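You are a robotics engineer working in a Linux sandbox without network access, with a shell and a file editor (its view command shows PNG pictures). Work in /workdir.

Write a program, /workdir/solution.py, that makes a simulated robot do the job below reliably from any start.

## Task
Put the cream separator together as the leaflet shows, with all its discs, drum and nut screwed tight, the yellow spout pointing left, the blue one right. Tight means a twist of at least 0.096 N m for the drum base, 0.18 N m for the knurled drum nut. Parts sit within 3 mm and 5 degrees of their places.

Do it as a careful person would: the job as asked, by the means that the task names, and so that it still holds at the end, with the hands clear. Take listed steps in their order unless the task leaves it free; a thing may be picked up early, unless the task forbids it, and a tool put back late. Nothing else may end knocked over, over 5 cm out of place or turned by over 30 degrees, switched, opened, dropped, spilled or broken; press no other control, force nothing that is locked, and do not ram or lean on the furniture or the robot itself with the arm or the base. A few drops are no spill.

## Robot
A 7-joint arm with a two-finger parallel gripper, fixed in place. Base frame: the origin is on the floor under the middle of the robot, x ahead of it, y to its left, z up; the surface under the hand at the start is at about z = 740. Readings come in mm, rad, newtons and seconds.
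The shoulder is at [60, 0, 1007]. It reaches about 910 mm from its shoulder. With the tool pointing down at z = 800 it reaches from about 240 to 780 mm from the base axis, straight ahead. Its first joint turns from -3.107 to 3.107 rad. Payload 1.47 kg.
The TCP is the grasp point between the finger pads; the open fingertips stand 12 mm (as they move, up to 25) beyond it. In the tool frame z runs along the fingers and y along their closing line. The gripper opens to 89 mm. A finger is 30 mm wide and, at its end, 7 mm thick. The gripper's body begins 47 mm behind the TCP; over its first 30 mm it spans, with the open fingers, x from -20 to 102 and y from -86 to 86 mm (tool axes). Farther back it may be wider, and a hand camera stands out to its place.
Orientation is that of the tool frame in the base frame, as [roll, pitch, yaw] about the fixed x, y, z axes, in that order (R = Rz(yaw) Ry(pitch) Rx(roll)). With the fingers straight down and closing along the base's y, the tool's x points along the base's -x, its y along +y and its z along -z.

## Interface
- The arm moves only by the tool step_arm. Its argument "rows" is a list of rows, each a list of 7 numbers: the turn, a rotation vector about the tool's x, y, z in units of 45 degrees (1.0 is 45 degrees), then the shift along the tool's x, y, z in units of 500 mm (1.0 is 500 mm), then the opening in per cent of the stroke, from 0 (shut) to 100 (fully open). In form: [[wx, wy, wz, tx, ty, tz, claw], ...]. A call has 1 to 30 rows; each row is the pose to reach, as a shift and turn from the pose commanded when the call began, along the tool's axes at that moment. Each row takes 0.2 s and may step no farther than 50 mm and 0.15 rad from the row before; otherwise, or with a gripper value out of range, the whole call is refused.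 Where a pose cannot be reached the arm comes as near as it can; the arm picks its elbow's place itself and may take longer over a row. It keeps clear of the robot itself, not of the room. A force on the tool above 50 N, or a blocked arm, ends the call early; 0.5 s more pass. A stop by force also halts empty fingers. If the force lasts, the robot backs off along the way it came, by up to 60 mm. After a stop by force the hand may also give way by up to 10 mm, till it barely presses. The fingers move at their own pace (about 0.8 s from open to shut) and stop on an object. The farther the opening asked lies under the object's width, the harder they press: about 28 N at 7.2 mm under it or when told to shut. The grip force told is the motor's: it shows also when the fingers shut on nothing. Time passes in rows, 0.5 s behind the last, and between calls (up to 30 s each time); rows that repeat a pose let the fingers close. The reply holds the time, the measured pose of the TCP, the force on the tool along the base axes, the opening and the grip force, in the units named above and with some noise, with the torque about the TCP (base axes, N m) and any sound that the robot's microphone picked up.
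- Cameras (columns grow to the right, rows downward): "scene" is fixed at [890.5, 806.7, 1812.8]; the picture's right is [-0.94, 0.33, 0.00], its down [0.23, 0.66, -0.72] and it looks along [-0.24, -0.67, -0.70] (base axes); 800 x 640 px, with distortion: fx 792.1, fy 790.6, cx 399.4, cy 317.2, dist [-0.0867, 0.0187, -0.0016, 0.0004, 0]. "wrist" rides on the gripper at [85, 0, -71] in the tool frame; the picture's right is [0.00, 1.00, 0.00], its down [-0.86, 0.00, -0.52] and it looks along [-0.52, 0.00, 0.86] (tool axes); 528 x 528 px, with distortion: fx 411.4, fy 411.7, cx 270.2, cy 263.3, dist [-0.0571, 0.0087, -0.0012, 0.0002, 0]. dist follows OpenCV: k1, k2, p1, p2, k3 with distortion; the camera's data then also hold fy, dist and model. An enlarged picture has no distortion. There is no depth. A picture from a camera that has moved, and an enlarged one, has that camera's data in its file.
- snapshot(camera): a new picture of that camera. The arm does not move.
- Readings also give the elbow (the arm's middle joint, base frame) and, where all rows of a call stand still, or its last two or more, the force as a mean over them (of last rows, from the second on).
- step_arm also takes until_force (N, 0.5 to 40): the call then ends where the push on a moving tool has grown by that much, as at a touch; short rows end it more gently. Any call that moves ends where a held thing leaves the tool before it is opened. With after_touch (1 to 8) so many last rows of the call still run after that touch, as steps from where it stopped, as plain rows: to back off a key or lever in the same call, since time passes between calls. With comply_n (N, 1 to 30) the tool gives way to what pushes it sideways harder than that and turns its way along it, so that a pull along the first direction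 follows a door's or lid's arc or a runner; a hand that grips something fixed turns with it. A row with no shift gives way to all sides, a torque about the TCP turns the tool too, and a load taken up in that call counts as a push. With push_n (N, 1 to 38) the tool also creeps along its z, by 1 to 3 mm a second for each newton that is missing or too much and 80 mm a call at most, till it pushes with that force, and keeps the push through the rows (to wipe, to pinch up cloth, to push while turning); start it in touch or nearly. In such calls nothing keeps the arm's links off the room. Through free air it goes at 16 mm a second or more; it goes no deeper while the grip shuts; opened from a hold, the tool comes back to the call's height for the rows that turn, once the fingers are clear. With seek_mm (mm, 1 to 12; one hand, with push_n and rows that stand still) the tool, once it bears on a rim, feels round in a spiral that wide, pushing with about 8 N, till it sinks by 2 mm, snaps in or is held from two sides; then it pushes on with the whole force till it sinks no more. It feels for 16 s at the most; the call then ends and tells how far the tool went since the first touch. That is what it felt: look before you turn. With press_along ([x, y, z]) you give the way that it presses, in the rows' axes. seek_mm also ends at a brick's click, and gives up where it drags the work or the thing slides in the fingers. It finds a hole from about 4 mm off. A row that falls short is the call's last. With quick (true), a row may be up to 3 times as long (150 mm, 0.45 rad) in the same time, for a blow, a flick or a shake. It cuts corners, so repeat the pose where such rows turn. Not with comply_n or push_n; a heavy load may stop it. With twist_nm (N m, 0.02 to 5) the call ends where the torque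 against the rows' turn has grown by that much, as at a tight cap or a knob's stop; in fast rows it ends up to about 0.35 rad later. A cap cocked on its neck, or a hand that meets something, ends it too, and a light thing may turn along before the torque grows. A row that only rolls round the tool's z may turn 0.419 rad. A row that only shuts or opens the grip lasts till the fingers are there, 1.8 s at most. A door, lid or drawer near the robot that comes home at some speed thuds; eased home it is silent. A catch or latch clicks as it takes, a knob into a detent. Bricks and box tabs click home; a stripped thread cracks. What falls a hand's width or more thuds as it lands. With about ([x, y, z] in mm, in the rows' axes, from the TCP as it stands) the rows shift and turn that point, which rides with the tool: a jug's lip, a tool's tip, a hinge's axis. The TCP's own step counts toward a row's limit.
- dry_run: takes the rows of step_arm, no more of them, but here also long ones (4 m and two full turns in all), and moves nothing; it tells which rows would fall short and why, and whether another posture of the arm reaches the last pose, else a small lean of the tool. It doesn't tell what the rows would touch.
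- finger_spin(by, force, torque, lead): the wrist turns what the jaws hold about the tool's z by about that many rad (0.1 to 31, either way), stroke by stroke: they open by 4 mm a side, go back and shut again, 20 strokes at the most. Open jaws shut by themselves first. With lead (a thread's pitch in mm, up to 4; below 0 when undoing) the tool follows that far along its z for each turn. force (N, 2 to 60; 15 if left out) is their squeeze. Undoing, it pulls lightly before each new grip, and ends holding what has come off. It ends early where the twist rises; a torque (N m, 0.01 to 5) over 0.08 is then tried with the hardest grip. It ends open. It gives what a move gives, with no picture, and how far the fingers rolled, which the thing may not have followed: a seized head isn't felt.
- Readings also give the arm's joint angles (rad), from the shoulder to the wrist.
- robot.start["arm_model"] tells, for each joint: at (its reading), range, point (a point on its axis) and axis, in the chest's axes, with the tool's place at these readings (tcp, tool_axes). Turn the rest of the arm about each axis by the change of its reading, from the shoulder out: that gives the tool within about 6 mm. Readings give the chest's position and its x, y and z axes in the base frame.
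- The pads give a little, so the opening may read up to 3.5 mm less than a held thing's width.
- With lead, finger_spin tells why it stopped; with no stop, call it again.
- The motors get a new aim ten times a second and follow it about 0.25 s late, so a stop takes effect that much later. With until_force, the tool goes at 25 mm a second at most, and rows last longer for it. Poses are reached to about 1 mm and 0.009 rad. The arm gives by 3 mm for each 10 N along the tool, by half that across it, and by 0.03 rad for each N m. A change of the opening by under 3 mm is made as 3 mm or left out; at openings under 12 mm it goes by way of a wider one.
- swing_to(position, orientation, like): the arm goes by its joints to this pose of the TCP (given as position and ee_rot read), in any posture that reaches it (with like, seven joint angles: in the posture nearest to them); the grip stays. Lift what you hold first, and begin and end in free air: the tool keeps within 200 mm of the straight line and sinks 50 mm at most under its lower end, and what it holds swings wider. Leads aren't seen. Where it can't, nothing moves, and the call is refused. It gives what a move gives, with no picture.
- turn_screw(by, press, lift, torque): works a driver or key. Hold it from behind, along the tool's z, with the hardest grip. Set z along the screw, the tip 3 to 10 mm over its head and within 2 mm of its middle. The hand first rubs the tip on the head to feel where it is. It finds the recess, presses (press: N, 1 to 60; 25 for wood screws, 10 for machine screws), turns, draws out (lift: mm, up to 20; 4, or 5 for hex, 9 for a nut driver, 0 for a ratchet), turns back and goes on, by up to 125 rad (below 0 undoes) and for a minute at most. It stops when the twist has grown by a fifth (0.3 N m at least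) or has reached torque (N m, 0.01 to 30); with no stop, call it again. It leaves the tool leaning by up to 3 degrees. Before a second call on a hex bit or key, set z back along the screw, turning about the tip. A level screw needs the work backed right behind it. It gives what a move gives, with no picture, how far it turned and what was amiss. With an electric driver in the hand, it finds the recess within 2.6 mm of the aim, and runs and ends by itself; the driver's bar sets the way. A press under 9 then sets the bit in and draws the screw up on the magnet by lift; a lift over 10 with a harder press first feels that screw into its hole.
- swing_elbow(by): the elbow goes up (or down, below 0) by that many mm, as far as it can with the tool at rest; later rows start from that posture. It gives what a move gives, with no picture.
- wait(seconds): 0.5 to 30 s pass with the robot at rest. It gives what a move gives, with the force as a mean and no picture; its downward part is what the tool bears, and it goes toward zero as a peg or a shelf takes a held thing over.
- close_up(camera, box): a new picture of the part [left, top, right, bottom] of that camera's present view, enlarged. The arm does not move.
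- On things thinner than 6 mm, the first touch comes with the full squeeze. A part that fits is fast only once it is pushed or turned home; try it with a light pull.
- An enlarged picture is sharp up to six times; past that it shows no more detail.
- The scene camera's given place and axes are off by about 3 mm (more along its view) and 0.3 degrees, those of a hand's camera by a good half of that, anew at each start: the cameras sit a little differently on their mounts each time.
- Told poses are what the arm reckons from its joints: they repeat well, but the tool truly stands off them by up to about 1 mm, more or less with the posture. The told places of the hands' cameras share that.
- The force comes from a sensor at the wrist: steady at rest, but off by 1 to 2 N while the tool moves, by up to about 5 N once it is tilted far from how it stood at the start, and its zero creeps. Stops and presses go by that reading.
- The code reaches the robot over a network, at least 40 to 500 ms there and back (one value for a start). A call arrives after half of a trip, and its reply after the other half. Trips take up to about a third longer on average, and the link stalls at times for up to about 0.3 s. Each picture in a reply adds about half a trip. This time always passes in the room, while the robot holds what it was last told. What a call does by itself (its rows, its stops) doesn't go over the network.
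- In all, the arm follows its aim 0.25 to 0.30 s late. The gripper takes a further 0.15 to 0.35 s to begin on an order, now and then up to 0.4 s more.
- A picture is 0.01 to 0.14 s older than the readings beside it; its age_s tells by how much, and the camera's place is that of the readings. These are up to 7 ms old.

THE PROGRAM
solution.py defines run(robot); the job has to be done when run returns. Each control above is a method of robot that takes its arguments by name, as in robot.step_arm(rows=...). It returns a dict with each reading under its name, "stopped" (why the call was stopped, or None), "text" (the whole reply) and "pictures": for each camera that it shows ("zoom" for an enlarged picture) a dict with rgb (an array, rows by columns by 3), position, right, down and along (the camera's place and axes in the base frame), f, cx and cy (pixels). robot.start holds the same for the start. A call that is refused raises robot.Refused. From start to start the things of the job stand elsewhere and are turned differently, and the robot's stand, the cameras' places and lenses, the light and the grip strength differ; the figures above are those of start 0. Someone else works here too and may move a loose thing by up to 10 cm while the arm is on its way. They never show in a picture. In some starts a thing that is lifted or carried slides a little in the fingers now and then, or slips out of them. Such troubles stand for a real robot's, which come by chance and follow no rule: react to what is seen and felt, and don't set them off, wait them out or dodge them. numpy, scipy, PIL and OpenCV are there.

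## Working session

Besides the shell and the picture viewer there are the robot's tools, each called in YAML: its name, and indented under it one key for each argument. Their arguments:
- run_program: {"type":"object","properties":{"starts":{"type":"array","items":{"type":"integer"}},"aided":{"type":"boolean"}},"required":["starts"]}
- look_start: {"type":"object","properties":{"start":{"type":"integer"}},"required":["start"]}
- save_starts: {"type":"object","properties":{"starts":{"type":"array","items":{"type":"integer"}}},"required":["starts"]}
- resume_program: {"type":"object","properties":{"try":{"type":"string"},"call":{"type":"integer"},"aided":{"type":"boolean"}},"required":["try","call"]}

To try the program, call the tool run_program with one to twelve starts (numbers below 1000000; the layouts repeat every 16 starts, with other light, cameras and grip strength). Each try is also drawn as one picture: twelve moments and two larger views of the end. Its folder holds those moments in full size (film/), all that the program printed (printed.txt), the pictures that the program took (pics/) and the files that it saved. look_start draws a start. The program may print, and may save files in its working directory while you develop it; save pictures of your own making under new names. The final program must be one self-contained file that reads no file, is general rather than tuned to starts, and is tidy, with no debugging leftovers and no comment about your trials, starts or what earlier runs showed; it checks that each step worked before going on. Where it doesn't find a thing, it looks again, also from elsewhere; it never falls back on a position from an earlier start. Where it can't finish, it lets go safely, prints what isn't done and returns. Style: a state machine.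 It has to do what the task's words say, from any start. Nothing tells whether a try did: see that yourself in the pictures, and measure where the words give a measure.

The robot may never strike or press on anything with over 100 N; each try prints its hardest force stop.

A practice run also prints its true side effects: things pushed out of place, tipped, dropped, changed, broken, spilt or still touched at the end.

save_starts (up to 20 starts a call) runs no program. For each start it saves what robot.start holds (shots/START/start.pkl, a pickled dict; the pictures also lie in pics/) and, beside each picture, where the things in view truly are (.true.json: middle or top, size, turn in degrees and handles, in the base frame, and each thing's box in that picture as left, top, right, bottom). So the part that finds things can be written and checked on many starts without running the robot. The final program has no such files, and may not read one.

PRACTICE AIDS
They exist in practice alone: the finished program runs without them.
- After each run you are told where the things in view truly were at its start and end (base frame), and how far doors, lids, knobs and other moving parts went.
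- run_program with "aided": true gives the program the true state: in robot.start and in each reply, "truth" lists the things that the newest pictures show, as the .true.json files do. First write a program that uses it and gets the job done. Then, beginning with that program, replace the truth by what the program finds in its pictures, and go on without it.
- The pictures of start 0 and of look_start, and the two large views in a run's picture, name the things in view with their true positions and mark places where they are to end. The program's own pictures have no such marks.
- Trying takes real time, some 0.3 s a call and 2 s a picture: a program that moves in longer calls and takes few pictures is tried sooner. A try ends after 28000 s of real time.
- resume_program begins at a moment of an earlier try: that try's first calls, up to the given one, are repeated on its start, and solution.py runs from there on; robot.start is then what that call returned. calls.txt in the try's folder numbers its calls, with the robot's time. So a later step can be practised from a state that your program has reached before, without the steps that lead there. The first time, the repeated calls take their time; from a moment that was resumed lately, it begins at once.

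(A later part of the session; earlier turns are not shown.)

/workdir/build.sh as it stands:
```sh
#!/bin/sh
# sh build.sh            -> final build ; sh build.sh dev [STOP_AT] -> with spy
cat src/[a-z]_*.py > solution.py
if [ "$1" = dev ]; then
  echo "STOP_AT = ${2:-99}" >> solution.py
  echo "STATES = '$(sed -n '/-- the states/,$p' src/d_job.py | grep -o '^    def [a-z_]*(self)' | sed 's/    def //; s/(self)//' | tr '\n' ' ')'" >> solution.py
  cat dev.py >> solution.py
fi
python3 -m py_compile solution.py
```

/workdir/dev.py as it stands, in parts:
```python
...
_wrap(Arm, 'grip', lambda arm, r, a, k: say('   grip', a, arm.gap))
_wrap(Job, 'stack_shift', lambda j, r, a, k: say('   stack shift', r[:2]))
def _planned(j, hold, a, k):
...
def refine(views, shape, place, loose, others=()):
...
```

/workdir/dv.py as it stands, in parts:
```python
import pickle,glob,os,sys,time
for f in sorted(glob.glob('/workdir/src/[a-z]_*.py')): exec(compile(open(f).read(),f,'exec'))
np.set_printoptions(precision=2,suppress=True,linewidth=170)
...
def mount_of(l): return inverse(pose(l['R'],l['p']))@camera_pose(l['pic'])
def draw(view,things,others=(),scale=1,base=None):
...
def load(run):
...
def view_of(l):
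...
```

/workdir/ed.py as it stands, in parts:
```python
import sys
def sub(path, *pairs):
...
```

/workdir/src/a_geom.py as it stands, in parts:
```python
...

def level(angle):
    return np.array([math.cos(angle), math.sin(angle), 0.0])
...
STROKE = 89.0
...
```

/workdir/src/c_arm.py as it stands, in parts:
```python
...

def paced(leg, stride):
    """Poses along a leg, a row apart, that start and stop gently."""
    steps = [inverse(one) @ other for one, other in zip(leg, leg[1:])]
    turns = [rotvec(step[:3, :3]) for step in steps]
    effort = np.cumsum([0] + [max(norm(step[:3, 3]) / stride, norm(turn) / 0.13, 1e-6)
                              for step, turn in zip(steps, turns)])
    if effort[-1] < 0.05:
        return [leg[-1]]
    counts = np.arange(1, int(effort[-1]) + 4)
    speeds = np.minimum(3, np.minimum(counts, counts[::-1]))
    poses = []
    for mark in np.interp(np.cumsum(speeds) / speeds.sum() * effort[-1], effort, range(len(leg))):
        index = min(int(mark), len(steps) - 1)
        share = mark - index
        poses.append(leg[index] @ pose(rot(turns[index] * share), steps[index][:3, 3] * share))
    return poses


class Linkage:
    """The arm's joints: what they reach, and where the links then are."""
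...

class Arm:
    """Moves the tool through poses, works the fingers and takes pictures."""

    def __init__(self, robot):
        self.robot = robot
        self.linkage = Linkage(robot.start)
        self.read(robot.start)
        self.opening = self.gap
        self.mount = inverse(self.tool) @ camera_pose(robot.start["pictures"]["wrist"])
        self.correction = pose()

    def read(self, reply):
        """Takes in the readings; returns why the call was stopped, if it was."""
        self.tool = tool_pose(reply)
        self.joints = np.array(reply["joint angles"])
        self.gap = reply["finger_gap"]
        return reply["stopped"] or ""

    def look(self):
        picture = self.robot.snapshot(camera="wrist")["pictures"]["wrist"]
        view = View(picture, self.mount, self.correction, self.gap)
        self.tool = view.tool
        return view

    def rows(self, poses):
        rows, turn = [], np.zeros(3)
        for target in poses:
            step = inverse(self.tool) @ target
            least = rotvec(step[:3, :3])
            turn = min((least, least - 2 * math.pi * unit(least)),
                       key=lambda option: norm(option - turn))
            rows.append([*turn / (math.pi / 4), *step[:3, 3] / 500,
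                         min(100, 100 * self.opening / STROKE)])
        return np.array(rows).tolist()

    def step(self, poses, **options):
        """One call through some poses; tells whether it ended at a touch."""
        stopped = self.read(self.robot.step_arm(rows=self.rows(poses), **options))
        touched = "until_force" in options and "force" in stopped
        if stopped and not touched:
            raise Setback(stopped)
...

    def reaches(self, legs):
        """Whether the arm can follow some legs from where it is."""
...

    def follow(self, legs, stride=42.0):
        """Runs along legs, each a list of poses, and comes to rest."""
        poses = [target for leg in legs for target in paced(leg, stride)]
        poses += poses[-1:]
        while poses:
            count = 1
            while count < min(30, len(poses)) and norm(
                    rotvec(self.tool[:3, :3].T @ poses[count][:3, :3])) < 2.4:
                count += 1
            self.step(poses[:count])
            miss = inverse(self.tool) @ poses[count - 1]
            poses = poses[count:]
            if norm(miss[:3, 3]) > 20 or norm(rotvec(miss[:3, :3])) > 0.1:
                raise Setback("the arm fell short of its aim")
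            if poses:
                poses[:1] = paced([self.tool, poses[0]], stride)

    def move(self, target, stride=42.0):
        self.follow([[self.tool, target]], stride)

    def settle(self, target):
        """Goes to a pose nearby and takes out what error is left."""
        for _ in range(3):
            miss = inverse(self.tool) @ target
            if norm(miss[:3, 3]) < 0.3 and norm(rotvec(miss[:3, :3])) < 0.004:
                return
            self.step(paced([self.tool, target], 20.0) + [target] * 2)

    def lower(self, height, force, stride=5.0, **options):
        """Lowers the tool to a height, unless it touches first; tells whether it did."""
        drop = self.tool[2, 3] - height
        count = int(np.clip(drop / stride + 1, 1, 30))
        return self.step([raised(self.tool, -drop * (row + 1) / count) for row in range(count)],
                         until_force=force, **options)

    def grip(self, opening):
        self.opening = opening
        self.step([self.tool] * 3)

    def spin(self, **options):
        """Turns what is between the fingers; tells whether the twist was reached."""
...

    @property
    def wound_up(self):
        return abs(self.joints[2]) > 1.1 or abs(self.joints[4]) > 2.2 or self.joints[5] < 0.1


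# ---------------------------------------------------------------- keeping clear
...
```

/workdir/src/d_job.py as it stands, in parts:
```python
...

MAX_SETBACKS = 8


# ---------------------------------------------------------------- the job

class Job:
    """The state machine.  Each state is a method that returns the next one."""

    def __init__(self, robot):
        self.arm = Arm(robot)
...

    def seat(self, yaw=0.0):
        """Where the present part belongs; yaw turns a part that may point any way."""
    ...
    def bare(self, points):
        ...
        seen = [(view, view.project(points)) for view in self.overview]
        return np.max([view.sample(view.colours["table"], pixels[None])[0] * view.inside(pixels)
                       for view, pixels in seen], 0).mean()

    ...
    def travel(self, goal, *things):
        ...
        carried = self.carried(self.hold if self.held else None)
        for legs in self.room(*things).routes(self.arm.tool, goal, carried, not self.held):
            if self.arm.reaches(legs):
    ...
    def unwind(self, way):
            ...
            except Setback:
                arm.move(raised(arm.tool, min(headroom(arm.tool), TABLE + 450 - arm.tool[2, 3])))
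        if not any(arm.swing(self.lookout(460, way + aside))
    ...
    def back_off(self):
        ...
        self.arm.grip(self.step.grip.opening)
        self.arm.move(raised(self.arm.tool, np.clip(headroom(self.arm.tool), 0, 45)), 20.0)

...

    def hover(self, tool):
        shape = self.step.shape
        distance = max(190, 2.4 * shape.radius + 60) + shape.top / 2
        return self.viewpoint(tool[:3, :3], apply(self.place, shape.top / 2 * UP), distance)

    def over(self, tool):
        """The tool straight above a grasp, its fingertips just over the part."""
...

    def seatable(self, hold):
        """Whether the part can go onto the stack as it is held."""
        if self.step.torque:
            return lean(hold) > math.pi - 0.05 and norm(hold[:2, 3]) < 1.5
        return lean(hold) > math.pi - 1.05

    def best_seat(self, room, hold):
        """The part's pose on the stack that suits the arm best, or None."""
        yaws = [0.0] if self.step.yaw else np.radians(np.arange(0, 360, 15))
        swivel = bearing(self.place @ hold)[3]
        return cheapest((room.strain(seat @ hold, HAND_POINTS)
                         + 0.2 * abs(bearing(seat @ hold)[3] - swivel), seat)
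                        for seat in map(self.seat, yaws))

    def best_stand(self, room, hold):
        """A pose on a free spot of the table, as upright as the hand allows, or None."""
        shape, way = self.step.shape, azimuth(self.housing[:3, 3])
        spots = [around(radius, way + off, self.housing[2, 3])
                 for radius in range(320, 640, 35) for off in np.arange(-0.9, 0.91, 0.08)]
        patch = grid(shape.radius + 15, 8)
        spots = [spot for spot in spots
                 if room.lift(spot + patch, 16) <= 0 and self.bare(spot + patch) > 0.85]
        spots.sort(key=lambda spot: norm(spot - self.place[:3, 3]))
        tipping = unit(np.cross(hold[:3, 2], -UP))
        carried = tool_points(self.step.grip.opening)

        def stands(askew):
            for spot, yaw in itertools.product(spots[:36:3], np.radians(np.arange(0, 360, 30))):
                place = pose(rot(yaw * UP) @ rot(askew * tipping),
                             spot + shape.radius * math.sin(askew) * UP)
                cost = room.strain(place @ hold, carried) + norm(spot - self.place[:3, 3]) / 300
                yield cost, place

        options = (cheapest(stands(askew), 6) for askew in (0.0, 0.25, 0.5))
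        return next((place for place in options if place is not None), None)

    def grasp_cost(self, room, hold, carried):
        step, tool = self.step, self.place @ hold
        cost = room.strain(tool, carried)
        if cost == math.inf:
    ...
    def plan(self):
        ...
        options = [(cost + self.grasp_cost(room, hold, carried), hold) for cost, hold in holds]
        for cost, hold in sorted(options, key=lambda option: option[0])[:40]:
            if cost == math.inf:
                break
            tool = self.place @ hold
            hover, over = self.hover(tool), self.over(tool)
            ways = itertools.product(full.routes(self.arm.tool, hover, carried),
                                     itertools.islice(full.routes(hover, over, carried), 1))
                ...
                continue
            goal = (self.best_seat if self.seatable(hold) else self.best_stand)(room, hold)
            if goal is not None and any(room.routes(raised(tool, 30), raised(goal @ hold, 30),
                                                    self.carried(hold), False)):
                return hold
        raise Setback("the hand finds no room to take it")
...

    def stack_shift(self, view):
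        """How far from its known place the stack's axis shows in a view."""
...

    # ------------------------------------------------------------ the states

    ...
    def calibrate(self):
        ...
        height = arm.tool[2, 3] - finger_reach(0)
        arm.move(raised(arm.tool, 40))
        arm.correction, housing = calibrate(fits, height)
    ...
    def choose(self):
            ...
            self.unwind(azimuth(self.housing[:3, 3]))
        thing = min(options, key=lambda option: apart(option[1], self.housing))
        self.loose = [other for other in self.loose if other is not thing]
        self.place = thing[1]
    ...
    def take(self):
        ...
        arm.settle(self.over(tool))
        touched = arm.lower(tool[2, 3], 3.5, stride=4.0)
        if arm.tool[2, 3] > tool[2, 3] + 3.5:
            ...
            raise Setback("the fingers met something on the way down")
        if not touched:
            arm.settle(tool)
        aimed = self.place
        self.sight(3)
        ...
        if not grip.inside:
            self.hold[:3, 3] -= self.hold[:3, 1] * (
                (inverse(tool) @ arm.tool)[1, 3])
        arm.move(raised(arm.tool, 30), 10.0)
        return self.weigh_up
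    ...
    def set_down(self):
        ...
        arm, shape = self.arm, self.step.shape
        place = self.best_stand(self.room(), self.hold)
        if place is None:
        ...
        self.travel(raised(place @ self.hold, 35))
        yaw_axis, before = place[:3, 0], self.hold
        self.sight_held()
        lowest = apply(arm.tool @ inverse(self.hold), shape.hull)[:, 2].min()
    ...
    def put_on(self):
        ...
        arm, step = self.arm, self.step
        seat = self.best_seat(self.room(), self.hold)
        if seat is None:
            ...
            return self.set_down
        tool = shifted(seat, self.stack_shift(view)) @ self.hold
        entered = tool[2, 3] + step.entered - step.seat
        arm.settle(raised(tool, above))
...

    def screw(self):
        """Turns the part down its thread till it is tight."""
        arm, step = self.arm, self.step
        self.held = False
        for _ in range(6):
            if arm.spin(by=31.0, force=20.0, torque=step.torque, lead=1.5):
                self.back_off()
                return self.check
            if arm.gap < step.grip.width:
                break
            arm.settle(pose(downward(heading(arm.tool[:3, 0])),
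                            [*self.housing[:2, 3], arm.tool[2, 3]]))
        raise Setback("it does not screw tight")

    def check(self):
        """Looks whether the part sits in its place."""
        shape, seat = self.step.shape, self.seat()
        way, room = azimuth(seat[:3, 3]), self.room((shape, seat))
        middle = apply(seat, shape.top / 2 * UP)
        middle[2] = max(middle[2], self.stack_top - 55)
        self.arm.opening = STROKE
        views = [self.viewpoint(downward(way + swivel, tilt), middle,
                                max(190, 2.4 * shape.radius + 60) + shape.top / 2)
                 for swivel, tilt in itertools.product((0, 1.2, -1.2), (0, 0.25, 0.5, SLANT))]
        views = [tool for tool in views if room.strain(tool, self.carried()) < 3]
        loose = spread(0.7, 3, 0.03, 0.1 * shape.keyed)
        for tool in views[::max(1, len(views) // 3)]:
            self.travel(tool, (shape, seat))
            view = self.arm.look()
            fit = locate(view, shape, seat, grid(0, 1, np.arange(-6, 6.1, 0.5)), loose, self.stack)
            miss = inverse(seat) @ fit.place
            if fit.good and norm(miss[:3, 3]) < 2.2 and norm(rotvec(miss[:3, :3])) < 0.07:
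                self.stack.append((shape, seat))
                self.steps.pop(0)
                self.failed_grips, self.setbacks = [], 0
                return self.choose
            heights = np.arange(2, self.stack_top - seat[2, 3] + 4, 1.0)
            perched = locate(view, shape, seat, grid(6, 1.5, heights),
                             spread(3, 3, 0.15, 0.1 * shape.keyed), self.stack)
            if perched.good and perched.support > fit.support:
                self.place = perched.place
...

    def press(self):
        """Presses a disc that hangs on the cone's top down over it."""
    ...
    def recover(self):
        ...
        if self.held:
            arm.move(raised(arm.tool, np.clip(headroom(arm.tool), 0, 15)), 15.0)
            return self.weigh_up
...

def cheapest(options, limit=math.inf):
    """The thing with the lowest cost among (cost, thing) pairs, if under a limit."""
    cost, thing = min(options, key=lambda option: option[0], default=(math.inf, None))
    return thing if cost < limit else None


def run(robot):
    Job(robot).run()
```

```bash
cd /workdir
cat > /tmp/e.py <<'EOF'
import sys; sys.path.insert(0,'/workdir')
from ed import *
swap(A,'class Arm:','    def reaches(self',
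'''class Arm:
    """Moves the tool through poses, works the fingers and takes pictures.

    tool: the measured pose, which scatters about the commanded one.
    goal: the pose last asked for, or where the tool was stopped.
    aim: the best guess at the commanded pose, from which the rows count.
    """

    def __init__(self, robot):
        self.robot = robot
        self.linkage = Linkage(robot.start)
        self.read(robot.start)
        self.opening = self.gap
        self.mount = inverse(self.tool) @ camera_pose(robot.start["pictures"]["wrist"])
        self.correction = pose()

    def read(self, reply, goal=None):
        """Takes in the readings; returns why the call was stopped, if it was."""
        self.tool = tool_pose(reply)
        self.joints = np.array(reply["joint angles"])
        self.gap = reply["finger_gap"]
        if goal is None or reply["stopped"] or differ(goal, self.tool, 2.0, 0.02):
            self.goal, self.aim, self.readings = self.tool, self.tool, 1
        else:
            self.readings = min(self.readings + 1, 6)
            self.goal, self.aim = goal, between(goal, self.tool, 1 / self.readings)
        return reply["stopped"] or ""

    def look(self):
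        picture = self.robot.snapshot(camera="wrist")["pictures"]["wrist"]
        return View(picture, self.mount, self.correction, self.gap)

    def rows(self, poses):
        rows, turn = [], np.zeros(3)
        for target in poses:
            step = inverse(self.aim) @ target
            least = rotvec(step[:3, :3])
            turn = min((least, least - 2 * math.pi * unit(least)),
                       key=lambda option: norm(option - turn))
            rows.append([*turn / (math.pi / 4), *step[:3, 3] / 500,
                         min(100, 100 * self.opening / STROKE)])
        return np.array(rows).tolist()

    def step(self, poses, **options):
        """One call through some poses; tells whether it ended at a touch."""
        reply = self.robot.step_arm(rows=self.rows(poses), **options)
        stopped = self.read(reply, None if "comply_n" in options else poses[-1])
        touched = "until_force" in options and "force" in stopped
        if stopped and not touched:
            raise Setback(stopped)
        return touched

''')
swap(A,'    def follow(self','    def spin(self',
'''    def follow(self, legs, stride=42.0):
        """Runs along legs, each a list of poses, and comes to rest."""
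        poses = [target for leg in legs for target in paced(leg, stride)]
        poses += poses[-1:]
        while poses:
            count = 1
            while count < min(30, len(poses)) and not differ(self.aim, poses[count], math.inf, 2.4):
                count += 1
            self.step(poses[:count])
            if differ(self.tool, poses[count - 1], 20.0, 0.1):
                raise Setback("the arm fell short of its aim")
            poses = poses[count:]
            if poses:
                poses[:1] = paced([self.aim, poses[0]], stride)

    def move(self, target, stride=42.0):
        self.follow([[self.aim, target]], stride)

    def settle(self, target):
        """Goes to a pose nearby, as closely as the arm can."""
        for _ in range(2):
            self.move(target, 20.0)
            if not differ(self.tool, target, 0.9, 0.009):
                return

    def rise(self, height, stride=20.0):
        """Goes straight up, as far as the arm reaches."""
        self.move(raised(self.goal, np.clip(headroom(self.goal), 0, height)), stride)

    def lower(self, height, force, stride=5.0, **options):
        """Lowers the tool to a height, unless it touches first; tells whether it did."""
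        drop = self.goal[2, 3] - height
        count = int(np.clip(drop / stride + 1, 1, 30))
        return self.step([raised(self.goal, -drop * (row + 1) / count) for row in range(count)],
                         until_force=force, **options)

    def grip(self, opening):
        self.opening = opening
        self.step([self.aim] * 3)

''')
swap(A,'def paced(leg','class Linkage',
'''def paced(leg, stride):
    """Poses along a leg, a row apart, that start and stop gently."""
    steps = [inverse(one) @ other for one, other in zip(leg, leg[1:])]
    effort = np.cumsum([0] + [max(norm(step[:3, 3]) / stride, norm(rotvec(step[:3, :3])) / 0.13,
                                  1e-6) for step in steps])
    if effort[-1] < 0.15:
        return [leg[-1]]
    counts = np.arange(1, int(effort[-1]) + 4)
    speeds = np.minimum(3, np.minimum(counts, counts[::-1]))
    marks = np.interp(np.cumsum(speeds) / speeds.sum() * effort[-1], effort, range(len(leg)))
    indices = np.minimum(marks.astype(int), len(steps) - 1)
    return [between(leg[index], leg[index + 1], mark - index)
            for index, mark in zip(indices, marks)]


''')
sub(G,'''def level(angle):''','''def between(one, other, share):
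    """The pose a share of the way from one pose to another."""
    step = inverse(one) @ other
    return one @ pose(rot(share * rotvec(step[:3, :3])), share * step[:3, 3])


def differ(one, other, distance, angle):
    """Whether two poses are more than a distance or an angle apart."""
    step = inverse(one) @ other
    return norm(step[:3, 3]) > distance or norm(rotvec(step[:3, :3])) > angle


def level(angle):''')

sub(J,'''        return np.max([view.sample(view.colours["table"], pixels[None])[0] * view.inside(pixels)
                       for view, pixels in seen], 0).mean()''',
'''        return np.any([(view.sample(view.colours["table"], pixels[None])[0] > 0.4)
                       & view.inside(pixels) for view, pixels in seen], 0).mean()''',
'self.room(*things).routes(self.arm.tool, goal','self.room(*things).routes(self.arm.aim, goal',
'arm.move(raised(arm.tool, min(headroom(arm.tool), TABLE + 450 - arm.tool[2, 3])))','arm.rise(TABLE + 450 - arm.tool[2, 3], 42.0)',
'self.arm.move(raised(self.arm.tool, np.clip(headroom(self.arm.tool), 0, 45)), 20.0)','self.arm.rise(45)',
'arm.move(raised(arm.tool, 40))','arm.rise(40)',
'arm.move(raised(arm.tool, 30), 10.0)','arm.rise(30, 10.0)',
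'arm.move(raised(arm.tool, np.clip(headroom(arm.tool), 0, 15)), 15.0)','arm.rise(15)',
'''        if not touched:
            arm.settle(tool)
''','',
'touched = arm.lower(tool[2, 3], 3.5, stride=4.0)','arm.lower(tool[2, 3], 3.5, stride=4.0)',
'''            self.hold[:3, 3] -= self.hold[:3, 1] * (
                (inverse(tool) @ arm.tool)[1, 3])''','''            self.hold[:3, 3] -= self.hold[:3, 1] * (inverse(tool) @ arm.tool)[1, 3]''',
'''        yaw_axis, before = place[:3, 0], self.hold
''','',
'''        thing = min(options, key=lambda option: apart(option[1], self.housing))
''','''        options.sort(key=lambda option: apart(option[1], self.housing))
        thing = options[self.setbacks % len(options)]
''',
'place = self.best_stand(self.room(), self.hold)','place = self.destination(self.room(), arm.aim, self.hold, self.stands)',
'seat = self.best_seat(self.room(), self.hold)','seat = self.destination(self.room(), arm.aim, self.hold, self.seats)',
'''            goal = (self.best_seat if self.seatable(hold) else self.best_stand)(room, hold)
            if goal is not None and any(room.routes(raised(tool, 30), raised(goal @ hold, 30),
                                                    self.carried(hold), False)):
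                return hold''','''            places = self.seats if self.seatable(hold) else self.stands
            if self.destination(room, raised(tool, 30), hold, places) is not None:
                return hold''',
'full.routes(self.arm.tool, hover, carried)','full.routes(self.arm.aim, hover, carried)',
'''def cheapest(options, limit=math.inf):
    """The thing with the lowest cost among (cost, thing) pairs, if under a limit."""
    cost, thing = min(options, key=lambda option: option[0], default=(math.inf, None))
    return thing if cost < limit else None


''','',
'''        for cost, hold in sorted(options, key=lambda option: option[0])[:40]:
            if cost == math.inf:
                break
''','''        for hold in cheapest(options, 40):
''',
'''MAX_SETBACKS = 8

''','''MAX_SETBACKS = 8


def cheapest(options, count, limit=math.inf):
    """The best few of some (cost, thing) options that cost less than a limit."""
    options = sorted(options, key=lambda option: option[0])
    return [thing for cost, thing in options[:count] if cost < limit]

''')
swap(J,'    def seatable(self','    def grasp_cost(self',
'''    def seatable(self, hold):
        """Whether the part can go onto the stack as it is held."""
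        return lean(hold) > math.pi - (0.15 if self.step.torque else 1.05)

    def seats(self, room, hold):
        """The part's poses on the stack that suit the arm, the best first."""
        yaws = [0.0] if self.step.yaw else np.radians(np.arange(0, 360, 15))
        swivel = bearing(self.place @ hold)[3]
        return cheapest(((room.strain(seat @ hold, HAND_POINTS)
                          + 0.2 * abs(bearing(seat @ hold)[3] - swivel), seat)
                         for seat in map(self.seat, yaws)), 10)

    def stands(self, room, hold):
        """Poses on free spots of the table, first those that are upright."""
        shape, way = self.step.shape, azimuth(self.housing[:3, 3])
        spots = [around(radius, way + off, self.housing[2, 3])
                 for radius in range(320, 680, 35) for off in np.arange(-1.2, 1.21, 0.08)]
        patch = grid(shape.radius + 12, 8)
        spots = [spot for spot in spots
                 if room.lift(spot + patch, 9) <= 0 and self.bare(spot + patch) > 0.95]
        spots.sort(key=lambda spot: norm(spot - self.place[:3, 3]))
        tipping = unit(np.cross(hold[:3, 2], -UP))
        carried = tool_points(self.step.grip.opening)
        for askew in (0.0, 0.25, 0.5):
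            places = [pose(rot(yaw * UP) @ rot(askew * tipping),
                           spot + shape.radius * math.sin(askew) * UP)
                      for spot in spots[:36:3] for yaw in np.radians(np.arange(0, 360, 30))]
            yield from cheapest(((room.strain(place @ hold, carried)
                                  + apart(place, self.place) / 300, place)
                                 for place in places), 8, 6.0)

    def destination(self, room, start, hold, places):
        """The first of some places to which the part can be carried, or None."""
        for place in places(room, hold):
            if any(room.routes(start, raised(place @ hold, 30), self.carried(hold), False)):
                return place
        return None

''')
swap(J,'    def stack_shift(self','    # ------------------------------------------------------------ the states',
'''    def stack_shift(self, view, place):
        """How far from its known place the stack shows in a view, past the present part."""
        index = max(k for k, (shape, _) in enumerate(self.stack) if shape.radius > 60)
        shape, known = self.stack[index]
        fit = refine([view], shape.body, known, spread(0.8, 0.8, 0),
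                     [(self.step.shape, place), *self.stack[index + 1:]])
        return (fit.place[:3, 3] - known[:3, 3]) * fit.good

    def check_poses(self):
        """Tool poses that show the present part on the stack from aslant, from several sides."""
        shape, seat = self.step.shape, self.seat()
        way, room = azimuth(seat[:3, 3]), self.room((shape, seat))
        middle = apply(seat, max(shape.top / 2, self.stack_top - 55 - seat[2, 3]) * UP)
        options = []
        for swivel, tilt in itertools.product(np.arange(-2.1, 2.2, 0.7), (-0.35, -0.1, 0.2, 0.6)):
            tool = self.viewpoint(downward(way + swivel, tilt), middle, self.viewing_distance)
            options.append((room.strain(tool, tool_points(STROKE)) + 4 * tilt
                            + 0.4 * abs(swivel - bearing(self.arm.tool)[3]), tool))
        poses = []
        for tool in cheapest(options, 20, 6.0):
            if all(differ(tool, other, math.inf, 1.0) for other in poses):
                poses.append(tool)
        return poses[:3]

''')
swap(J,'    def hover(self','    def over(self',
'''    def hover(self, tool):
        middle = apply(self.place, self.step.shape.top / 2 * UP)
        return self.viewpoint(tool[:3, :3], middle, self.viewing_distance)

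''')
sub(J,'''    def seat(self, yaw=0.0):''','''    @property
    def viewing_distance(self):
        return max(190, 2.4 * self.step.shape.radius + 60) + self.step.shape.top / 2

    def seat(self, yaw=0.0):''',
'''        tool = shifted(seat, self.stack_shift(view)) @ self.hold
''','''        shift = self.stack_shift(view, view.tool @ inverse(self.hold))
        self.place = shifted(seat, shift * [1, 1, 0])
        tool = self.place @ self.hold
''')
swap(J,'    def screw(self','    def press(self',
'''    def screw(self):
        """Turns the part down its thread till it is tight."""
        arm, step = self.arm, self.step
        self.held = False
        arm.grip(step.grip.width + 10)
        for _ in range(6):
            arm.settle(pose(downward(heading(arm.tool[:3, 0])),
                            [*self.place[:2, 3], arm.tool[2, 3]]))
            if arm.spin(by=31.0, force=20.0, torque=step.torque, lead=1.5):
                self.back_off()
                return self.check
            if arm.gap < step.grip.width:
                break
        raise Setback("it does not screw tight")

    def check(self):
        """Looks whether the part sits in its place."""
        shape, seat = self.step.shape, self.seat()
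        self.arm.opening = STROKE
        for tool in self.check_poses():
            self.travel(tool, (shape, seat))
            view = self.arm.look()
            there = shifted(seat, self.stack_shift(view, seat))
            fit = refine([view], shape, there, spread(0.5, 0.7, 0.008, 0.03 * shape.keyed), self.stack)
            heights = np.arange(5, self.stack_top - seat[2, 3] + 4, 1.0)
            perched = locate(view, shape, there, grid(6, 1.5, heights),
                             spread(3, 3, 0.15, 0.1 * shape.keyed), self.stack)
            if perched.good and perched.support > fit.support + 0.1 and differ(
                    perched.place, there, 4.5, 0.09):
                self.place = perched.place
                self.setbacks += 1
                if self.setbacks > MAX_SETBACKS:
                    return self.give_up
                return self.press if self.step.grip.inside else self.approach
            if fit.good:
                self.stack.append((shape, seat))
                self.steps.pop(0)
                self.failed_grips, self.setbacks = [], 0
                return self.choose
        self.place = seat
        return self.search

''')
EOF
python3 /tmp/e.py && sed -i "s/say('   stack shift', r\[:2\])/say('   stack shift', r)/" dev.py && sh build.sh dev && cat t15.py t17.py
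```

```text
exec(open('dv.py').read())
class Fake:
    class Refused(Exception): pass
    def __init__(s,n): s.start=pickle.load(open(f'shots/{n}/start.pkl','rb'))
    def dry_run(s,rows): return {}
for n in [int(a) for a in sys.argv[1:]]:
    L=pickle.load(open(f'runs/017_start{n}/log.pkl','rb')); M=mount_of(L[0])
    j=Job(Fake(n)); j.overview=[View(l['pic'],M,pose(),l['gap']) for l in L]
    place=detect(j.overview,{HOUSING:1},740,[])[0][1]; way=azimuth(place[:3,3]); yaw=way+wrap(4*(heading(place[:3,0])-way))/4
    j.stack=[(HOUSING,pose(rot(yaw*UP),place[:3,3]))]; t0=time.time(); j.take_stock(j.overview); print(n,'stock',len(j.loose),'%.0f s'%(time.time()-t0),'back',(inverse(j.housing)@j.backdrop)[0,3])
    j.arm.tool=j.lookout(400,way); j.arm.joints=np.ones(7); o=[]
    while j.steps:
        j.choose(); j.arm.opening=j.step.grip.opening; t0=time.time()
        try:
            h=j.plan(); b=bearing(j.place@h); room=j.room()
            g=(j.best_seat if j.seatable(h) else j.best_stand)(room,h); c=bearing(g@h)
            o.append('%s r%.0f s%.1f t%.1f c%.1f>s%.1f t%.1f%s(%.0fs)'%(j.step.shape.name.split()[-1],b[0],b[3],b[5],j.grasp_cost(room,h,j.carried()),c[3],c[5],'' if j.seatable(h) else ' r%.0f lean%.2f'%(c[0],lean(g)),time.time()-t0))
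        except Setback as e: o.append('%s FAIL r%.0f'%(j.step.shape.name,bearing(j.place)[0]))
        j.stack.append((j.step.shape,j.seat())); j.steps.pop(0)
    print('; '.join(o))
exec(open('dv.py').read())
class Fake:
    class Refused(Exception): pass
    def __init__(s,n): s.start=pickle.load(open(f'shots/{n}/start.pkl','rb'))
    def dry_run(s,rows): return {}
def job_at(run,n):
    L=load(run); l=L[n]; j=Job(Fake(int(run.split('start')[1])%16)); j.stack=things_of(l,'stack'); j.loose=things_of(l,'loose'); j.steps=STEPS[l['step']:]
    j.place,j.hold,j.held=l['place'],l['hold'],l['held']; j.overview=[view_of(dict(x,corr=l['corr'])) for x in list(L.values())[:6]]
    j.arm.mount=l['mount']; v=view_of(l); j.arm.tool=v.tool; j.arm.joints=l['q']; j.arm.gap=l['gap']; j.take_stock([]); return j,v
```

```bash
cd /workdir && sed -i 's/j.arm.tool=j.lookout(400,way);/j.arm.tool=j.arm.aim=j.lookout(400,way);/; s/g=(j.best_seat if j.seatable(h) else j.best_stand)(room,h)/g=j.destination(room,raised(j.place@h,30),h,j.seats if j.seatable(h) else j.stands)/' t15.py && sed -i 's/j.arm.tool=v.tool;/j.arm.tool=j.arm.aim=j.arm.goal=v.tool;/' t17.py && sed -i "s/        j.stack.append((j.step.shape,j.seat()))/        cp=j.check_poses(); o[-1]+=' chk%d %.1f'%(len(cp),bearing(cp[0])[5]); j.stack.append((j.step.shape,j.seat()))/" t15.py && nproc && for n in 0 1 2 3; do python3 t15.py $n > /tmp/p$n.txt 2>&1 & done; wait; cat /tmp/p[0-3].txt
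```

```text
2
0 stock 19 31 s back 323.62088115657957
base r301 s2.5 t-0.6 c13.3>s-1.8 t1.3 r569 lean0.00(3s) chk3 -0.4; ring r333 s1.4 t0.8 c2.3>s1.5 t0.8(1s) chk3 -0.4; cone r324 s-0.7 t0.0 c1.1>s-0.1 t0.0(1s) chk3 -0.4; disc r462 s-1.2 t0.8 c1.0>s-1.2 t0.8(1s) chk3 -0.4; disc r499 s1.2 t0.8 c0.9>s0.7 t0.8(1s) chk3 -0.4; disc r397 s-1.2 t0.8 c1.2>s-1.2 t0.8(1s) chk3 -0.4; disc r482 s1.1 t0.8 c1.0>s1.0 t0.8(1s) chk3 -0.4; disc r625 s-0.8 t0.8 c0.9>s-0.9 t0.8(1s) chk3 -0.4; disc r755 s0.7 t0.8 c0.7>s0.7 t0.8(1s) chk3 -0.4; disc r647 s-0.9 t0.8 c0.8>s-0.9 t0.8(1s) chk3 -0.4; disc r772 s-0.7 t0.5 c1.0>s-0.6 t0.5(1s) chk3 -0.4; cover r622 s-0.1 t-0.0 c0.0>s-0.1 t0.0(1s) chk3 -0.4; nut r337 s0.1 t-0.0 c1.4>s-0.1 t0.0(1s) chk3 -0.4; spout r437 s-0.4 t0.0 c0.5>s-0.8 t0.0(1s) chk3 -0.4; spout r612 s-0.8 t0.0 c1.2>s2.2 t0.0(1s) chk3 -0.4; chamber r544 s0.1 t0.0 c0.0>s0.2 t0.0(1s) chk3 -0.3; float r396 s0.0 t-0.0 c0.3>s-0.1 t0.0(1s) chk3 -0.4; bowl r670 s-1.2 t0.0 c0.5>s-0.2 t-0.0(3s) chk3 -0.3; tap r641 s-0.1 t0.0 c0.1>s-0.1 t0.0(1s) chk3 -0.3
1 stock 19 30 s back 245.8571674312975
base r353 s0.1 t-0.0 c0.2>s-0.1 t0.0(1s) chk3 -0.1; ring r537 s1.8 t0.9 c2.5>s1.8 t0.8(1s) chk3 -0.3; cone r354 s0.1 t-0.0 c0.4>s-0.1 t0.0(1s) chk3 -0.1; disc r459 s-1.1 t0.8 c1.0>s-1.1 t0.8(1s) chk3 -0.3; disc r499 s-1.1 t0.8 c0.9>s-1.1 t0.8(1s) chk3 -0.3; disc r375 s1.2 t0.8 c1.4>s1.0 t0.8(1s) chk3 -0.3; disc r540 s1.1 t0.8 c0.9>s1.0 t0.8(1s) chk3 -0.3; disc r424 s1.2 t0.8 c1.0>s1.0 t0.8(1s) chk3 -0.3; disc r638 s0.9 t0.8 c0.9>s0.7 t0.8(1s) chk3 -0.3; disc r545 s-1.1 t0.8 c0.9>s-1.1 t0.8(1s) chk3 -0.3; disc r614 s0.9 t-0.0 c0.4>s-0.1 t0.0(1s) chk3 -0.1; cover r422 s0.1 t-0.0 c0.0>s-0.1 t0.0(1s) chk3 -0.1; nut r584 s0.1 t0.0 c0.0>s-0.1 t0.0(1s) chk3 -0.1; spout r633 s-0.3 t0.0 c0.3>s-0.4 t0.0(1s) chk3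 -0.1; spout r733 s-0.7 t0.3 c1.3>s2.2 t0.2(1s) chk3 -0.1; chamber r669 s0.0 t0.0 c0.0>s-0.1 t0.0(1s) chk3 -0.4; float r784 s0.4 t0.5 c0.4>s0.5 t0.5(1s) chk3 -0.1; bowl r660 s0.0 t0.0 c0.1>s0.0 t0.0(1s) chk1 0.6; tap r800 s-0.0 t0.5 c0.0>s-0.1 t0.5(1s) chk3 -0.3
2 stock 19 56 s back 342.60909972511695
base r359 s1.2 t0.6 c11.2>s0.1 t-1.0 r426 lean0.25(1s) chk3 -0.1; ring r414 s1.1 t0.8 c3.6>s1.0 t0.8(0s) chk3 -0.3; cone r513 s1.5 t0.0 c0.6>s0.2 t0.0(0s) chk3 -0.1; disc r608 s-0.9 t0.8 c0.9>s-0.9 t0.8(0s) chk3 -0.3; disc r554 s1.0 t0.8 c0.9>s1.0 t0.8(0s) chk3 -0.3; disc r473 s1.1 t0.8 c1.0>s1.0 t0.8(0s) chk3 -0.3; disc r659 s0.9 t0.8 c0.8>s0.7 t0.8(0s) chk3 -0.3; disc r553 s1.0 t0.8 c0.9>s1.0 t0.8(0s) chk3 -0.3; disc r632 s0.8 t0.8 c0.9>s0.7 t0.8(0s) chk3 -0.3; disc r793 s0.7 t0.8 c0.7>s0.7 t0.8(0s) chk3 -0.3; disc r709 s-0.0 t-0.0 c0.5>s-0.1 t0.0(0s) chk3 -0.3; cover r369 s0.0 t0.0 c0.0>s-0.1 t0.0(0s) chk3 -0.1; nut r436 s-0.0 t-0.0 c0.2>s-0.1 t0.0(0s) chk3 -0.1; spout r512 s-0.5 t0.0 c0.5>s-0.8 t0.0(0s) chk3 -0.1; spout r692 s-0.5 t0.3 c1.2>s2.2 t0.3(2s) chk3 -0.1; chamber r613 s0.1 t0.0 c0.0>s-0.1 t0.0(0s) chk3 -0.3; float r493 s-0.1 t0.0 c0.0>s-0.1 t0.0(0s) chk3 -0.1; bowl r809 s-0.3 t0.5 c0.1>s-0.2 t0.5(2s) chk3 -0.4; tap r715 s0.1 t0.2 c0.0>s-0.1 t0.2(0s) chk3 -0.4
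3 stock 19 52 s back 304.88617757269003
drum base FAIL r357 chk3 -0.3; ring r380 s1.2 t0.7 c3.8>s2.2 t0.8(1s) chk3 -0.3; cone r348 s0.1 t-0.0 c0.5>s-0.1 t0.0(1s) chk3 -0.3; disc r467 s-1.2 t0.8 c1.0>s-1.1 t0.8(0s) chk3 -0.3; disc r557 s-1.0 t0.8 c0.9>s-0.9 t0.8(0s) chk3 -0.3; disc r482 s1.2 t0.8 c1.0>s1.0 t0.8(0s) chk3 -0.3; disc r417 s1.2 t0.8 c1.1>s1.2 t0.8(0s) chk3 -0.3; disc r484 s1.1 t0.8 c1.0>s1.0 t0.8(0s) chk3 -0.3; disc r662 s-0.9 t0.8 c0.8>s-0.9 t0.8(0s) chk3 -0.3; disc r594 s-1.0 t0.8 c0.9>s-0.9 t0.8(0s) chk3 -0.3; disc r616 s0.1 t-0.0 c0.0>s-0.1 t0.0(0s) chk3 -0.3; cover r633 s-0.1 t0.0 c0.1>s-0.1 t0.0(0s) chk3 -0.3; nut r374 s0.1 t-0.0 c0.6>s-0.1 t0.0(0s) chk3 -0.3; spout r510 s0.1 t0.0 c0.2>s-0.5 t0.0(1s) chk3 -0.3; spout r646 s-0.5 t0.0 c1.1>s2.2 t0.0(0s) chk3 -0.3; chamber r606 s0.1 t0.0 c0.0>s-0.1 t0.0(0s) chk3 -0.1; float r421 s0.0 t-0.0 c0.2>s-0.1 t0.0(0s) chk3 -0.3; bowl r670 s-1.2 t0.0 c0.5>s-0.1 t0.0(1s) chk3 -0.3; tap r669 s0.1 t-0.0 c0.1>s-0.1 t0.0(0s) chk3 -0.3
```

```bash
cd /workdir && cat > t18.py <<'EOF'
# python3 t18.py run ... : replays the check pictures
exec(open('t17.py').read())
for run in sys.argv[1:]:
    L=load(run)
    for n,l in L.items():
        if l['state']!='check': continue
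        j=Job.__new__(Job); j.stack=things_of(l,'stack'); j.steps=STEPS[l['step']:]; view=view_of(l); o=[]
        for k in (0,1):
            if not j.steps: break
            shape,seat=j.step.shape,j.seat(); there=shifted(seat,j.stack_shift(view,seat))
            fit=refine([view],shape,there,spread(0.5,0.7,0.008,0.03*shape.keyed),j.stack)
            heights=np.arange(5,max(6,j.stack_top-seat[2,3]+4),1.0)
            p=locate(view,shape,there,grid(6,1.5,heights),spread(3,3,0.15,0.1*shape.keyed),j.stack)
            o.append('%s s%.2f v%.2f c%.2f d%s | p s%.2f d%s l%.0f'%(shape.name.split()[-1],fit.support,fit.shown,view.colour_match(shape,fit.place,j.stack),np.round(fit.place[:3,3]-there[:3,3],1),p.support,np.round(p.place[:3,3]-there[:3,3]),math.degrees(lean(p.place))))
            j.stack.append((shape,seat)); j.steps=j.steps[1:]
        print(run,n,'   NEXT '.join(o))
EOF
python3 t18.py 018_start5 019_start6 019_start9 019_start0 | sed 's/\[ */[/g; s/  */ /g'
```

```text
018_start5 70 base s0.80 v1.00 c1.00 d[0. 0.1 -0.1] | p s0.80 d[0. 0. -0.] l0 NEXT ring s0.74 v0.63 c0.00 d[0.9 -0. -2.4] | p s0.61 d[5. -3. 13.] l3
018_start5 101 ring s0.71 v0.81 c0.93 d[-0.4 -0.3 0.8] | p s0.78 d[-1. -1. 3.] l1 NEXT cone s0.59 v0.93 c0.00 d[0.1 -0.1 1.4] | p s0.58 d[0. -0. 2.] l1
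018_start5 132 cone s0.84 v0.94 c0.77 d[0.2 -0.1 -0.8] | p s0.78 d[1. 0. 4.] l1 NEXT disc s0.81 v0.75 c0.11 d[0.9 -0.2 -0.1] | p s0.87 d[2. 0. 3.] l2
018_start5 176 disc s0.87 v0.75 c0.96 d[0.3 0.4 0.4] | p s0.87 d[0. 0. 1.] l0 NEXT disc s0.89 v0.75 c0.95 d[0.7 0.3 -2.3] | p s0.86 d[2. 0. 0.] l2
019_start6 140 base s0.79 v1.00 c1.00 d[-0.1 0.1 -0.4] | p s0.79 d[-0. 0. -0.] l0 NEXT ring s0.92 v0.64 c0.00 d[0.4 0. -2.5] | p s0.55 d[5. -3. 13.] l3
019_start6 174 ring s0.82 v0.57 c1.00 d[-0.6 0.2 -1.3] | p s0.84 d[0. 0. -3.] l9 NEXT cone s0.38 v0.93 c0.00 d[0.1 0. 1.4] | p s0.54 d[3. 0. 6.] l1
019_start6 179 ring s0.80 v0.57 c1.00 d[-0.5 0.1 -1.2] | p s0.80 d[0. -0. -2.] l7 NEXT cone s0.41 v0.93 c0.00 d[0.1 0. 1.3] | p s0.53 d[3. -0. 6.] l1
019_start6 214 cone s0.79 v0.94 c0.89 d[-0.2 -0.3 -1.5] | p s0.77 d[3. 0. 5.] l1 NEXT disc s0.81 v0.75 c0.06 d[0.6 -0.3 -0.2] | p s0.83 d[4. -0. 8.] l2
019_start6 248 disc s0.82 v0.75 c0.96 d[0.4 -0.2 0.3] | p s0.82 d[1. -0. 1.] l0 NEXT disc s0.83 v0.75 c0.96 d[0.9 -0.2 -2.4] | p s0.88 d[4. -0. 2.] l3
019_start9 141 base s0.77 v1.00 c1.00 d[0. 0.1 -0.2] | p s0.77 d[0. 0. -0.] l0 NEXT ring s0.88 v0.64 c0.00 d[0.6 -0. -2.3] | p s0.59 d[5. -3. 14.] l6
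019_start9 194 ring s0.79 v0.63 c0.99 d[-0.4 0.4 -1.1] | p s0.68 d[0. -0. -1.] l4 NEXT cone s0.32 v0.94 c0.00 d[1.6 0.3 2.2] | p s0.54 d[3. 0. 7.] l1
019_start9 229 cone s0.73 v0.94 c0.88 d[-0.3 0.3 -1.4] | p s0.68 d[1. 0. 5.] l1 NEXT disc s0.77 v0.75 c0.08 d[0.5 0.2 -0.2] | p s0.81 d[5. 0. 9.] l2
019_start9 264 cone s0.78 v0.94 c0.89 d[-0.3 0.3 -1.5] | p s0.74 d[3. -0. 5.] l1 NEXT disc s0.79 v0.75 c0.09 d[0.5 0.2 -0.1] | p s0.81 d[5. 0. 9.] l2
019_start9 307 cone s0.79 v0.92 c0.89 d[-0.5 0.4 -1.7] | p s0.74 d[3. -0. 5.] l1 NEXT disc s0.77 v0.76 c0.08 d[0.4 0.2 -0.3] | p s0.82 d[5. 0. 9.] l2
019_start9 350 cone s0.80 v0.94 c0.90 d[-0.7 -0.3 -1.6] | p s0.71 d[0. -0. 4.] l0 NEXT disc s0.78 v0.75 c0.07 d[0.1 -0.1 -0.4] | p s0.81 d[5. -0. 9.] l2
019_start9 353 cone s0.84 v0.94 c0.77 d[-0.2 -0.7 -1.5] | p s0.74 d[0. 0. 5.] l0 NEXT disc s0.80 v0.75 c0.18 d[0. -0. -0.4] | p s0.82 d[2. 4. 9.] l3
019_start9 387 cone s0.81 v0.94 c0.90 d[-0.4 0. -1.6] | p s0.75 d[3. 0. 5.] l1 NEXT disc s0.79 v0.75 c0.06 d[0.4 0.1 -0.3] | p s0.82 d[5. 0. 9.] l2
019_start9 421 disc s0.75 v0.75 c0.97 d[0.3 -0.2 0.2] | p s0.87 d[4. 0. 7.] l3 NEXT disc s0.77 v0.75 c0.96 d[0.8 -0.2 -2.3] | p s0.88 d[4. 0. 3.] l3
019_start0 113 base s0.88 v1.00 c1.00 d[-0. 0.1 -0.1] | p s0.87 d[0. -0. 0.] l0 NEXT ring s0.92 v0.64 c0.00 d[0.2 -0.1 -2.5] | p s0.64 d[2. -5. 13.] l5
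019_start0 147 ring s0.87 v0.66 c0.97 d[0.3 0.6 -1.2] | p s0.87 d[0. 1. -1.] l0 NEXT cone s0.48 v0.94 c0.00 d[0.1 -0. 1.3] | p s0.55 d[2. -2. 7.] l1
019_start0 150 ring s0.91 v0.63 c1.00 d[0.1 0.3 -1.3] | p s0.91 d[0. 0. -1.] l1 NEXT cone s0.34 v0.94 c0.00 d[0. 0.1 1.4] | p s0.57 d[3. 2. 7.] l1
019_start0 153 ring s0.94 v0.75 c0.98 d[0.9 0.6 -1.6] | p s0.86 d[-0. -0. -2.] l7 NEXT cone s0.34 v0.94 c0.00 d[-0.1 0.1 1. ] | p s0.59 d[-3. -2. 8.] l0
019_start0 188 cone s0.84 v0.94 c0.90 d[-0.1 0.6 -0.8] | p s0.79 d[0. 0. 4.] l1 NEXT disc s0.80 v0.76 c0.09 d[0.3 0.1 -0.4] | p s0.77 d[0. -0. -0.] l1
019_start0 200 disc s0.78 v0.75 c0.09 d[0.3 0.1 -0.6] | p s0.78 d[0. -0. -0.] l1 NEXT disc s0.76 v0.75 c0.10 d[0.7 -0.3 -2.4] | p s0.80 d[3. -2. 2.] l2
019_start0 203 disc s0.85 v0.74 c0.11 d[0.4 0.6 -0.6] | p s0.85 d[3. 2. 6.] l2 NEXT disc s0.81 v0.75 c0.11 d[0.9 0.8 -2. ] | p s0.85 d[3. 2. 1.] l2
019_start0 206 disc s0.85 v0.75 c0.21 d[-0.1 0.2 -1.4] | p s0.81 d[-4. -2. 6.] l2 NEXT disc s0.75 v0.75 c0.21 d[-0.7 -0.2 -2.7] | p s0.81 d[-4. -2. 2.] l2
019_start0 210 disc s0.84 v0.81 c0.14 d[0. -0. 0.1] | p s0.87 d[0. 1. 6.] l1 NEXT disc s0.84 v0.81 c0.16 d[0. 0.2 -2. ] | p s0.87 d[0. 1. 2.] l1
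```

```bash
cd /workdir && cat > t19.py <<'EOF'
# python3 t19.py N : why does the first plan fail
exec(open('t17.py').read())
n=int(sys.argv[1])
L=pickle.load(open(f'runs/017_start{n}/log.pkl','rb')); M=mount_of(L[0])
j=Job(Fake(n)); j.overview=[View(l['pic'],M,pose(),l['gap']) for l in L]
place=detect(j.overview,{HOUSING:1},740,[])[0][1]; way=azimuth(place[:3,3]); yaw=way+wrap(4*(heading(place[:3,0])-way))/4
j.stack=[(HOUSING,pose(rot(yaw*UP),place[:3,3]))]; j.take_stock(j.overview)
j.arm.tool=j.arm.aim=j.lookout(400,way); j.arm.joints=np.ones(7); j.choose(); j.arm.opening=j.step.grip.opening
shape,grip=j.step.shape,j.step.grip; room,full=j.room(),j.room((shape,j.place)); carried=j.carried()
for cost,hold in grip.lying_holds(j.place):
    tool=j.place@hold; c=j.grasp_cost(room,hold,carried); o=[np.round(bearing(tool),2),round(cost+c,1)]
    if c<99:
        hover,over=j.hover(tool),j.over(tool)
        o+=[any(full.routes(j.arm.aim,hover,carried)),any(full.routes(hover,over,carried))]
        S=list(j.stands(room,hold)); o+=[[(np.round(bearing(s@hold)[[0,3,5]],1).tolist(),any(room.routes(raised(tool,30),raised(s@hold,30),j.carried(hold),False))) for s in S[::3]]]
    print(*o)
EOF
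python3 t19.py 3
```

```text
[368.72   0.11 771.92  -1.82   0.     0.79  -0.  ] inf
[368.72   0.11 771.92   1.32  -0.    -0.79  -0.  ] inf
[367.82   0.1  772.84  -1.81   0.     0.6   -0.  ] inf
[367.82   0.1  772.84   1.33  -0.    -0.6   -0.  ] inf
[366.75   0.09 772.69  -1.8    0.     0.4    0.  ] inf
[366.75   0.09 772.69   1.34  -0.    -0.4   -0.  ] inf
[365.66   0.08 771.36  -1.79   0.     0.2   -0.  ] inf
[365.66   0.08 771.36   1.35  -0.    -0.2   -0.  ] inf
[364.58   0.06 768.89  -1.77  -0.    -0.     0.  ] inf
[364.58   0.06 768.89   1.37   0.    -0.    -0.  ] inf
```

```bash
cd /workdir && cat >> t19.py <<'EOF'
for cost,hold in grip.lying_holds(j.place):
    tool=j.place@hold; q,ok=j.arm.linkage.solve(tool); links=j.arm.linkage.links(q)
    P=apply(tool,carried); bad=P[room.maps[4][room.cells(P)]>P[:,2]]
    print(ok,q,links[:,2].min().round(),room.lift(links,4),room.lift(P,4),apply(inverse(tool),bad[:1]))
print([(s.name,p[:2,3].round()) for s,p in j.others if apart(p,j.place)<220], j.place[:3,3], j.place[:3,2])
v=j.overview[3]; im=draw(v,[(shape,j.place)]+j.others,(),1.5); cv2.imwrite('v/a.png',im)
EOF
python3 t19.py 3 | tail -11
```

```text
True [ 0.45  0.39  0.01  2.26 -0.71  1.12  2.69] 899.0 -133.21477759109484 66.96437562104427 [[-13. -50. -47.]]
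True [ 0.44  0.38  0.01  2.26 -0.71  1.12 -0.45] 899.0 -133.49842496701604 66.96437562104427 [[-26.    50.   -60.25]]
True [ 0.36  0.27  0.01  2.37 -0.66  0.94  2.59] 929.0 -141.43875615141144 61.493401152340425 [[-13. -50. -47.]]
True [ 0.36  0.27  0.01  2.37 -0.66  0.94 -0.55] 929.0 -141.65105247026588 61.493401152340425 [[-26.   50.  -73.5]]
True [ 0.25  0.17  0.    2.48 -0.57  0.74  2.43] 953.0 -158.61838894654386 57.48289519893649 [[-26.   -50.   -60.25]]
True [ 0.25  0.17  0.    2.48 -0.57  0.74 -0.71] 953.0 -158.75464842072927 57.48289519893649 [[-13.   50.  -73.5]]
True [ 0.14  0.11  0.    2.57 -0.37  0.55  2.18] 953.0 -193.57744754630187 55.58998015368934 [[-26.   -50.   -86.75]]
True [ 0.14  0.11  0.    2.57 -0.37  0.55 -0.97] 953.0 -193.58623641182646 55.58998015368934 [[ 13.   50.  -73.5]]
True [ 0.06  0.08  0.    2.64 -0.    0.43  1.78] 947.0 -227.9370554429746 55.8901205660145 [[-26.  -50.  -73.5]]
True [ 0.06  0.08 -0.    2.63  0.    0.43 -1.37] 947.0 -227.94907804946934 55.8901205660145 [[ 26.   50.  -73.5]]
[('housing', array([548.,  42.])), ('blue spout', array([ 535., -206.])), ('rubber ring', array([ 390., -116.])), ('disc cone', array([381., 133.])), ('drum nut', array([ 374., -204.]))] [415.29 -37.53 774.94] [ 0.13  0.94 -0.3 ]
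```

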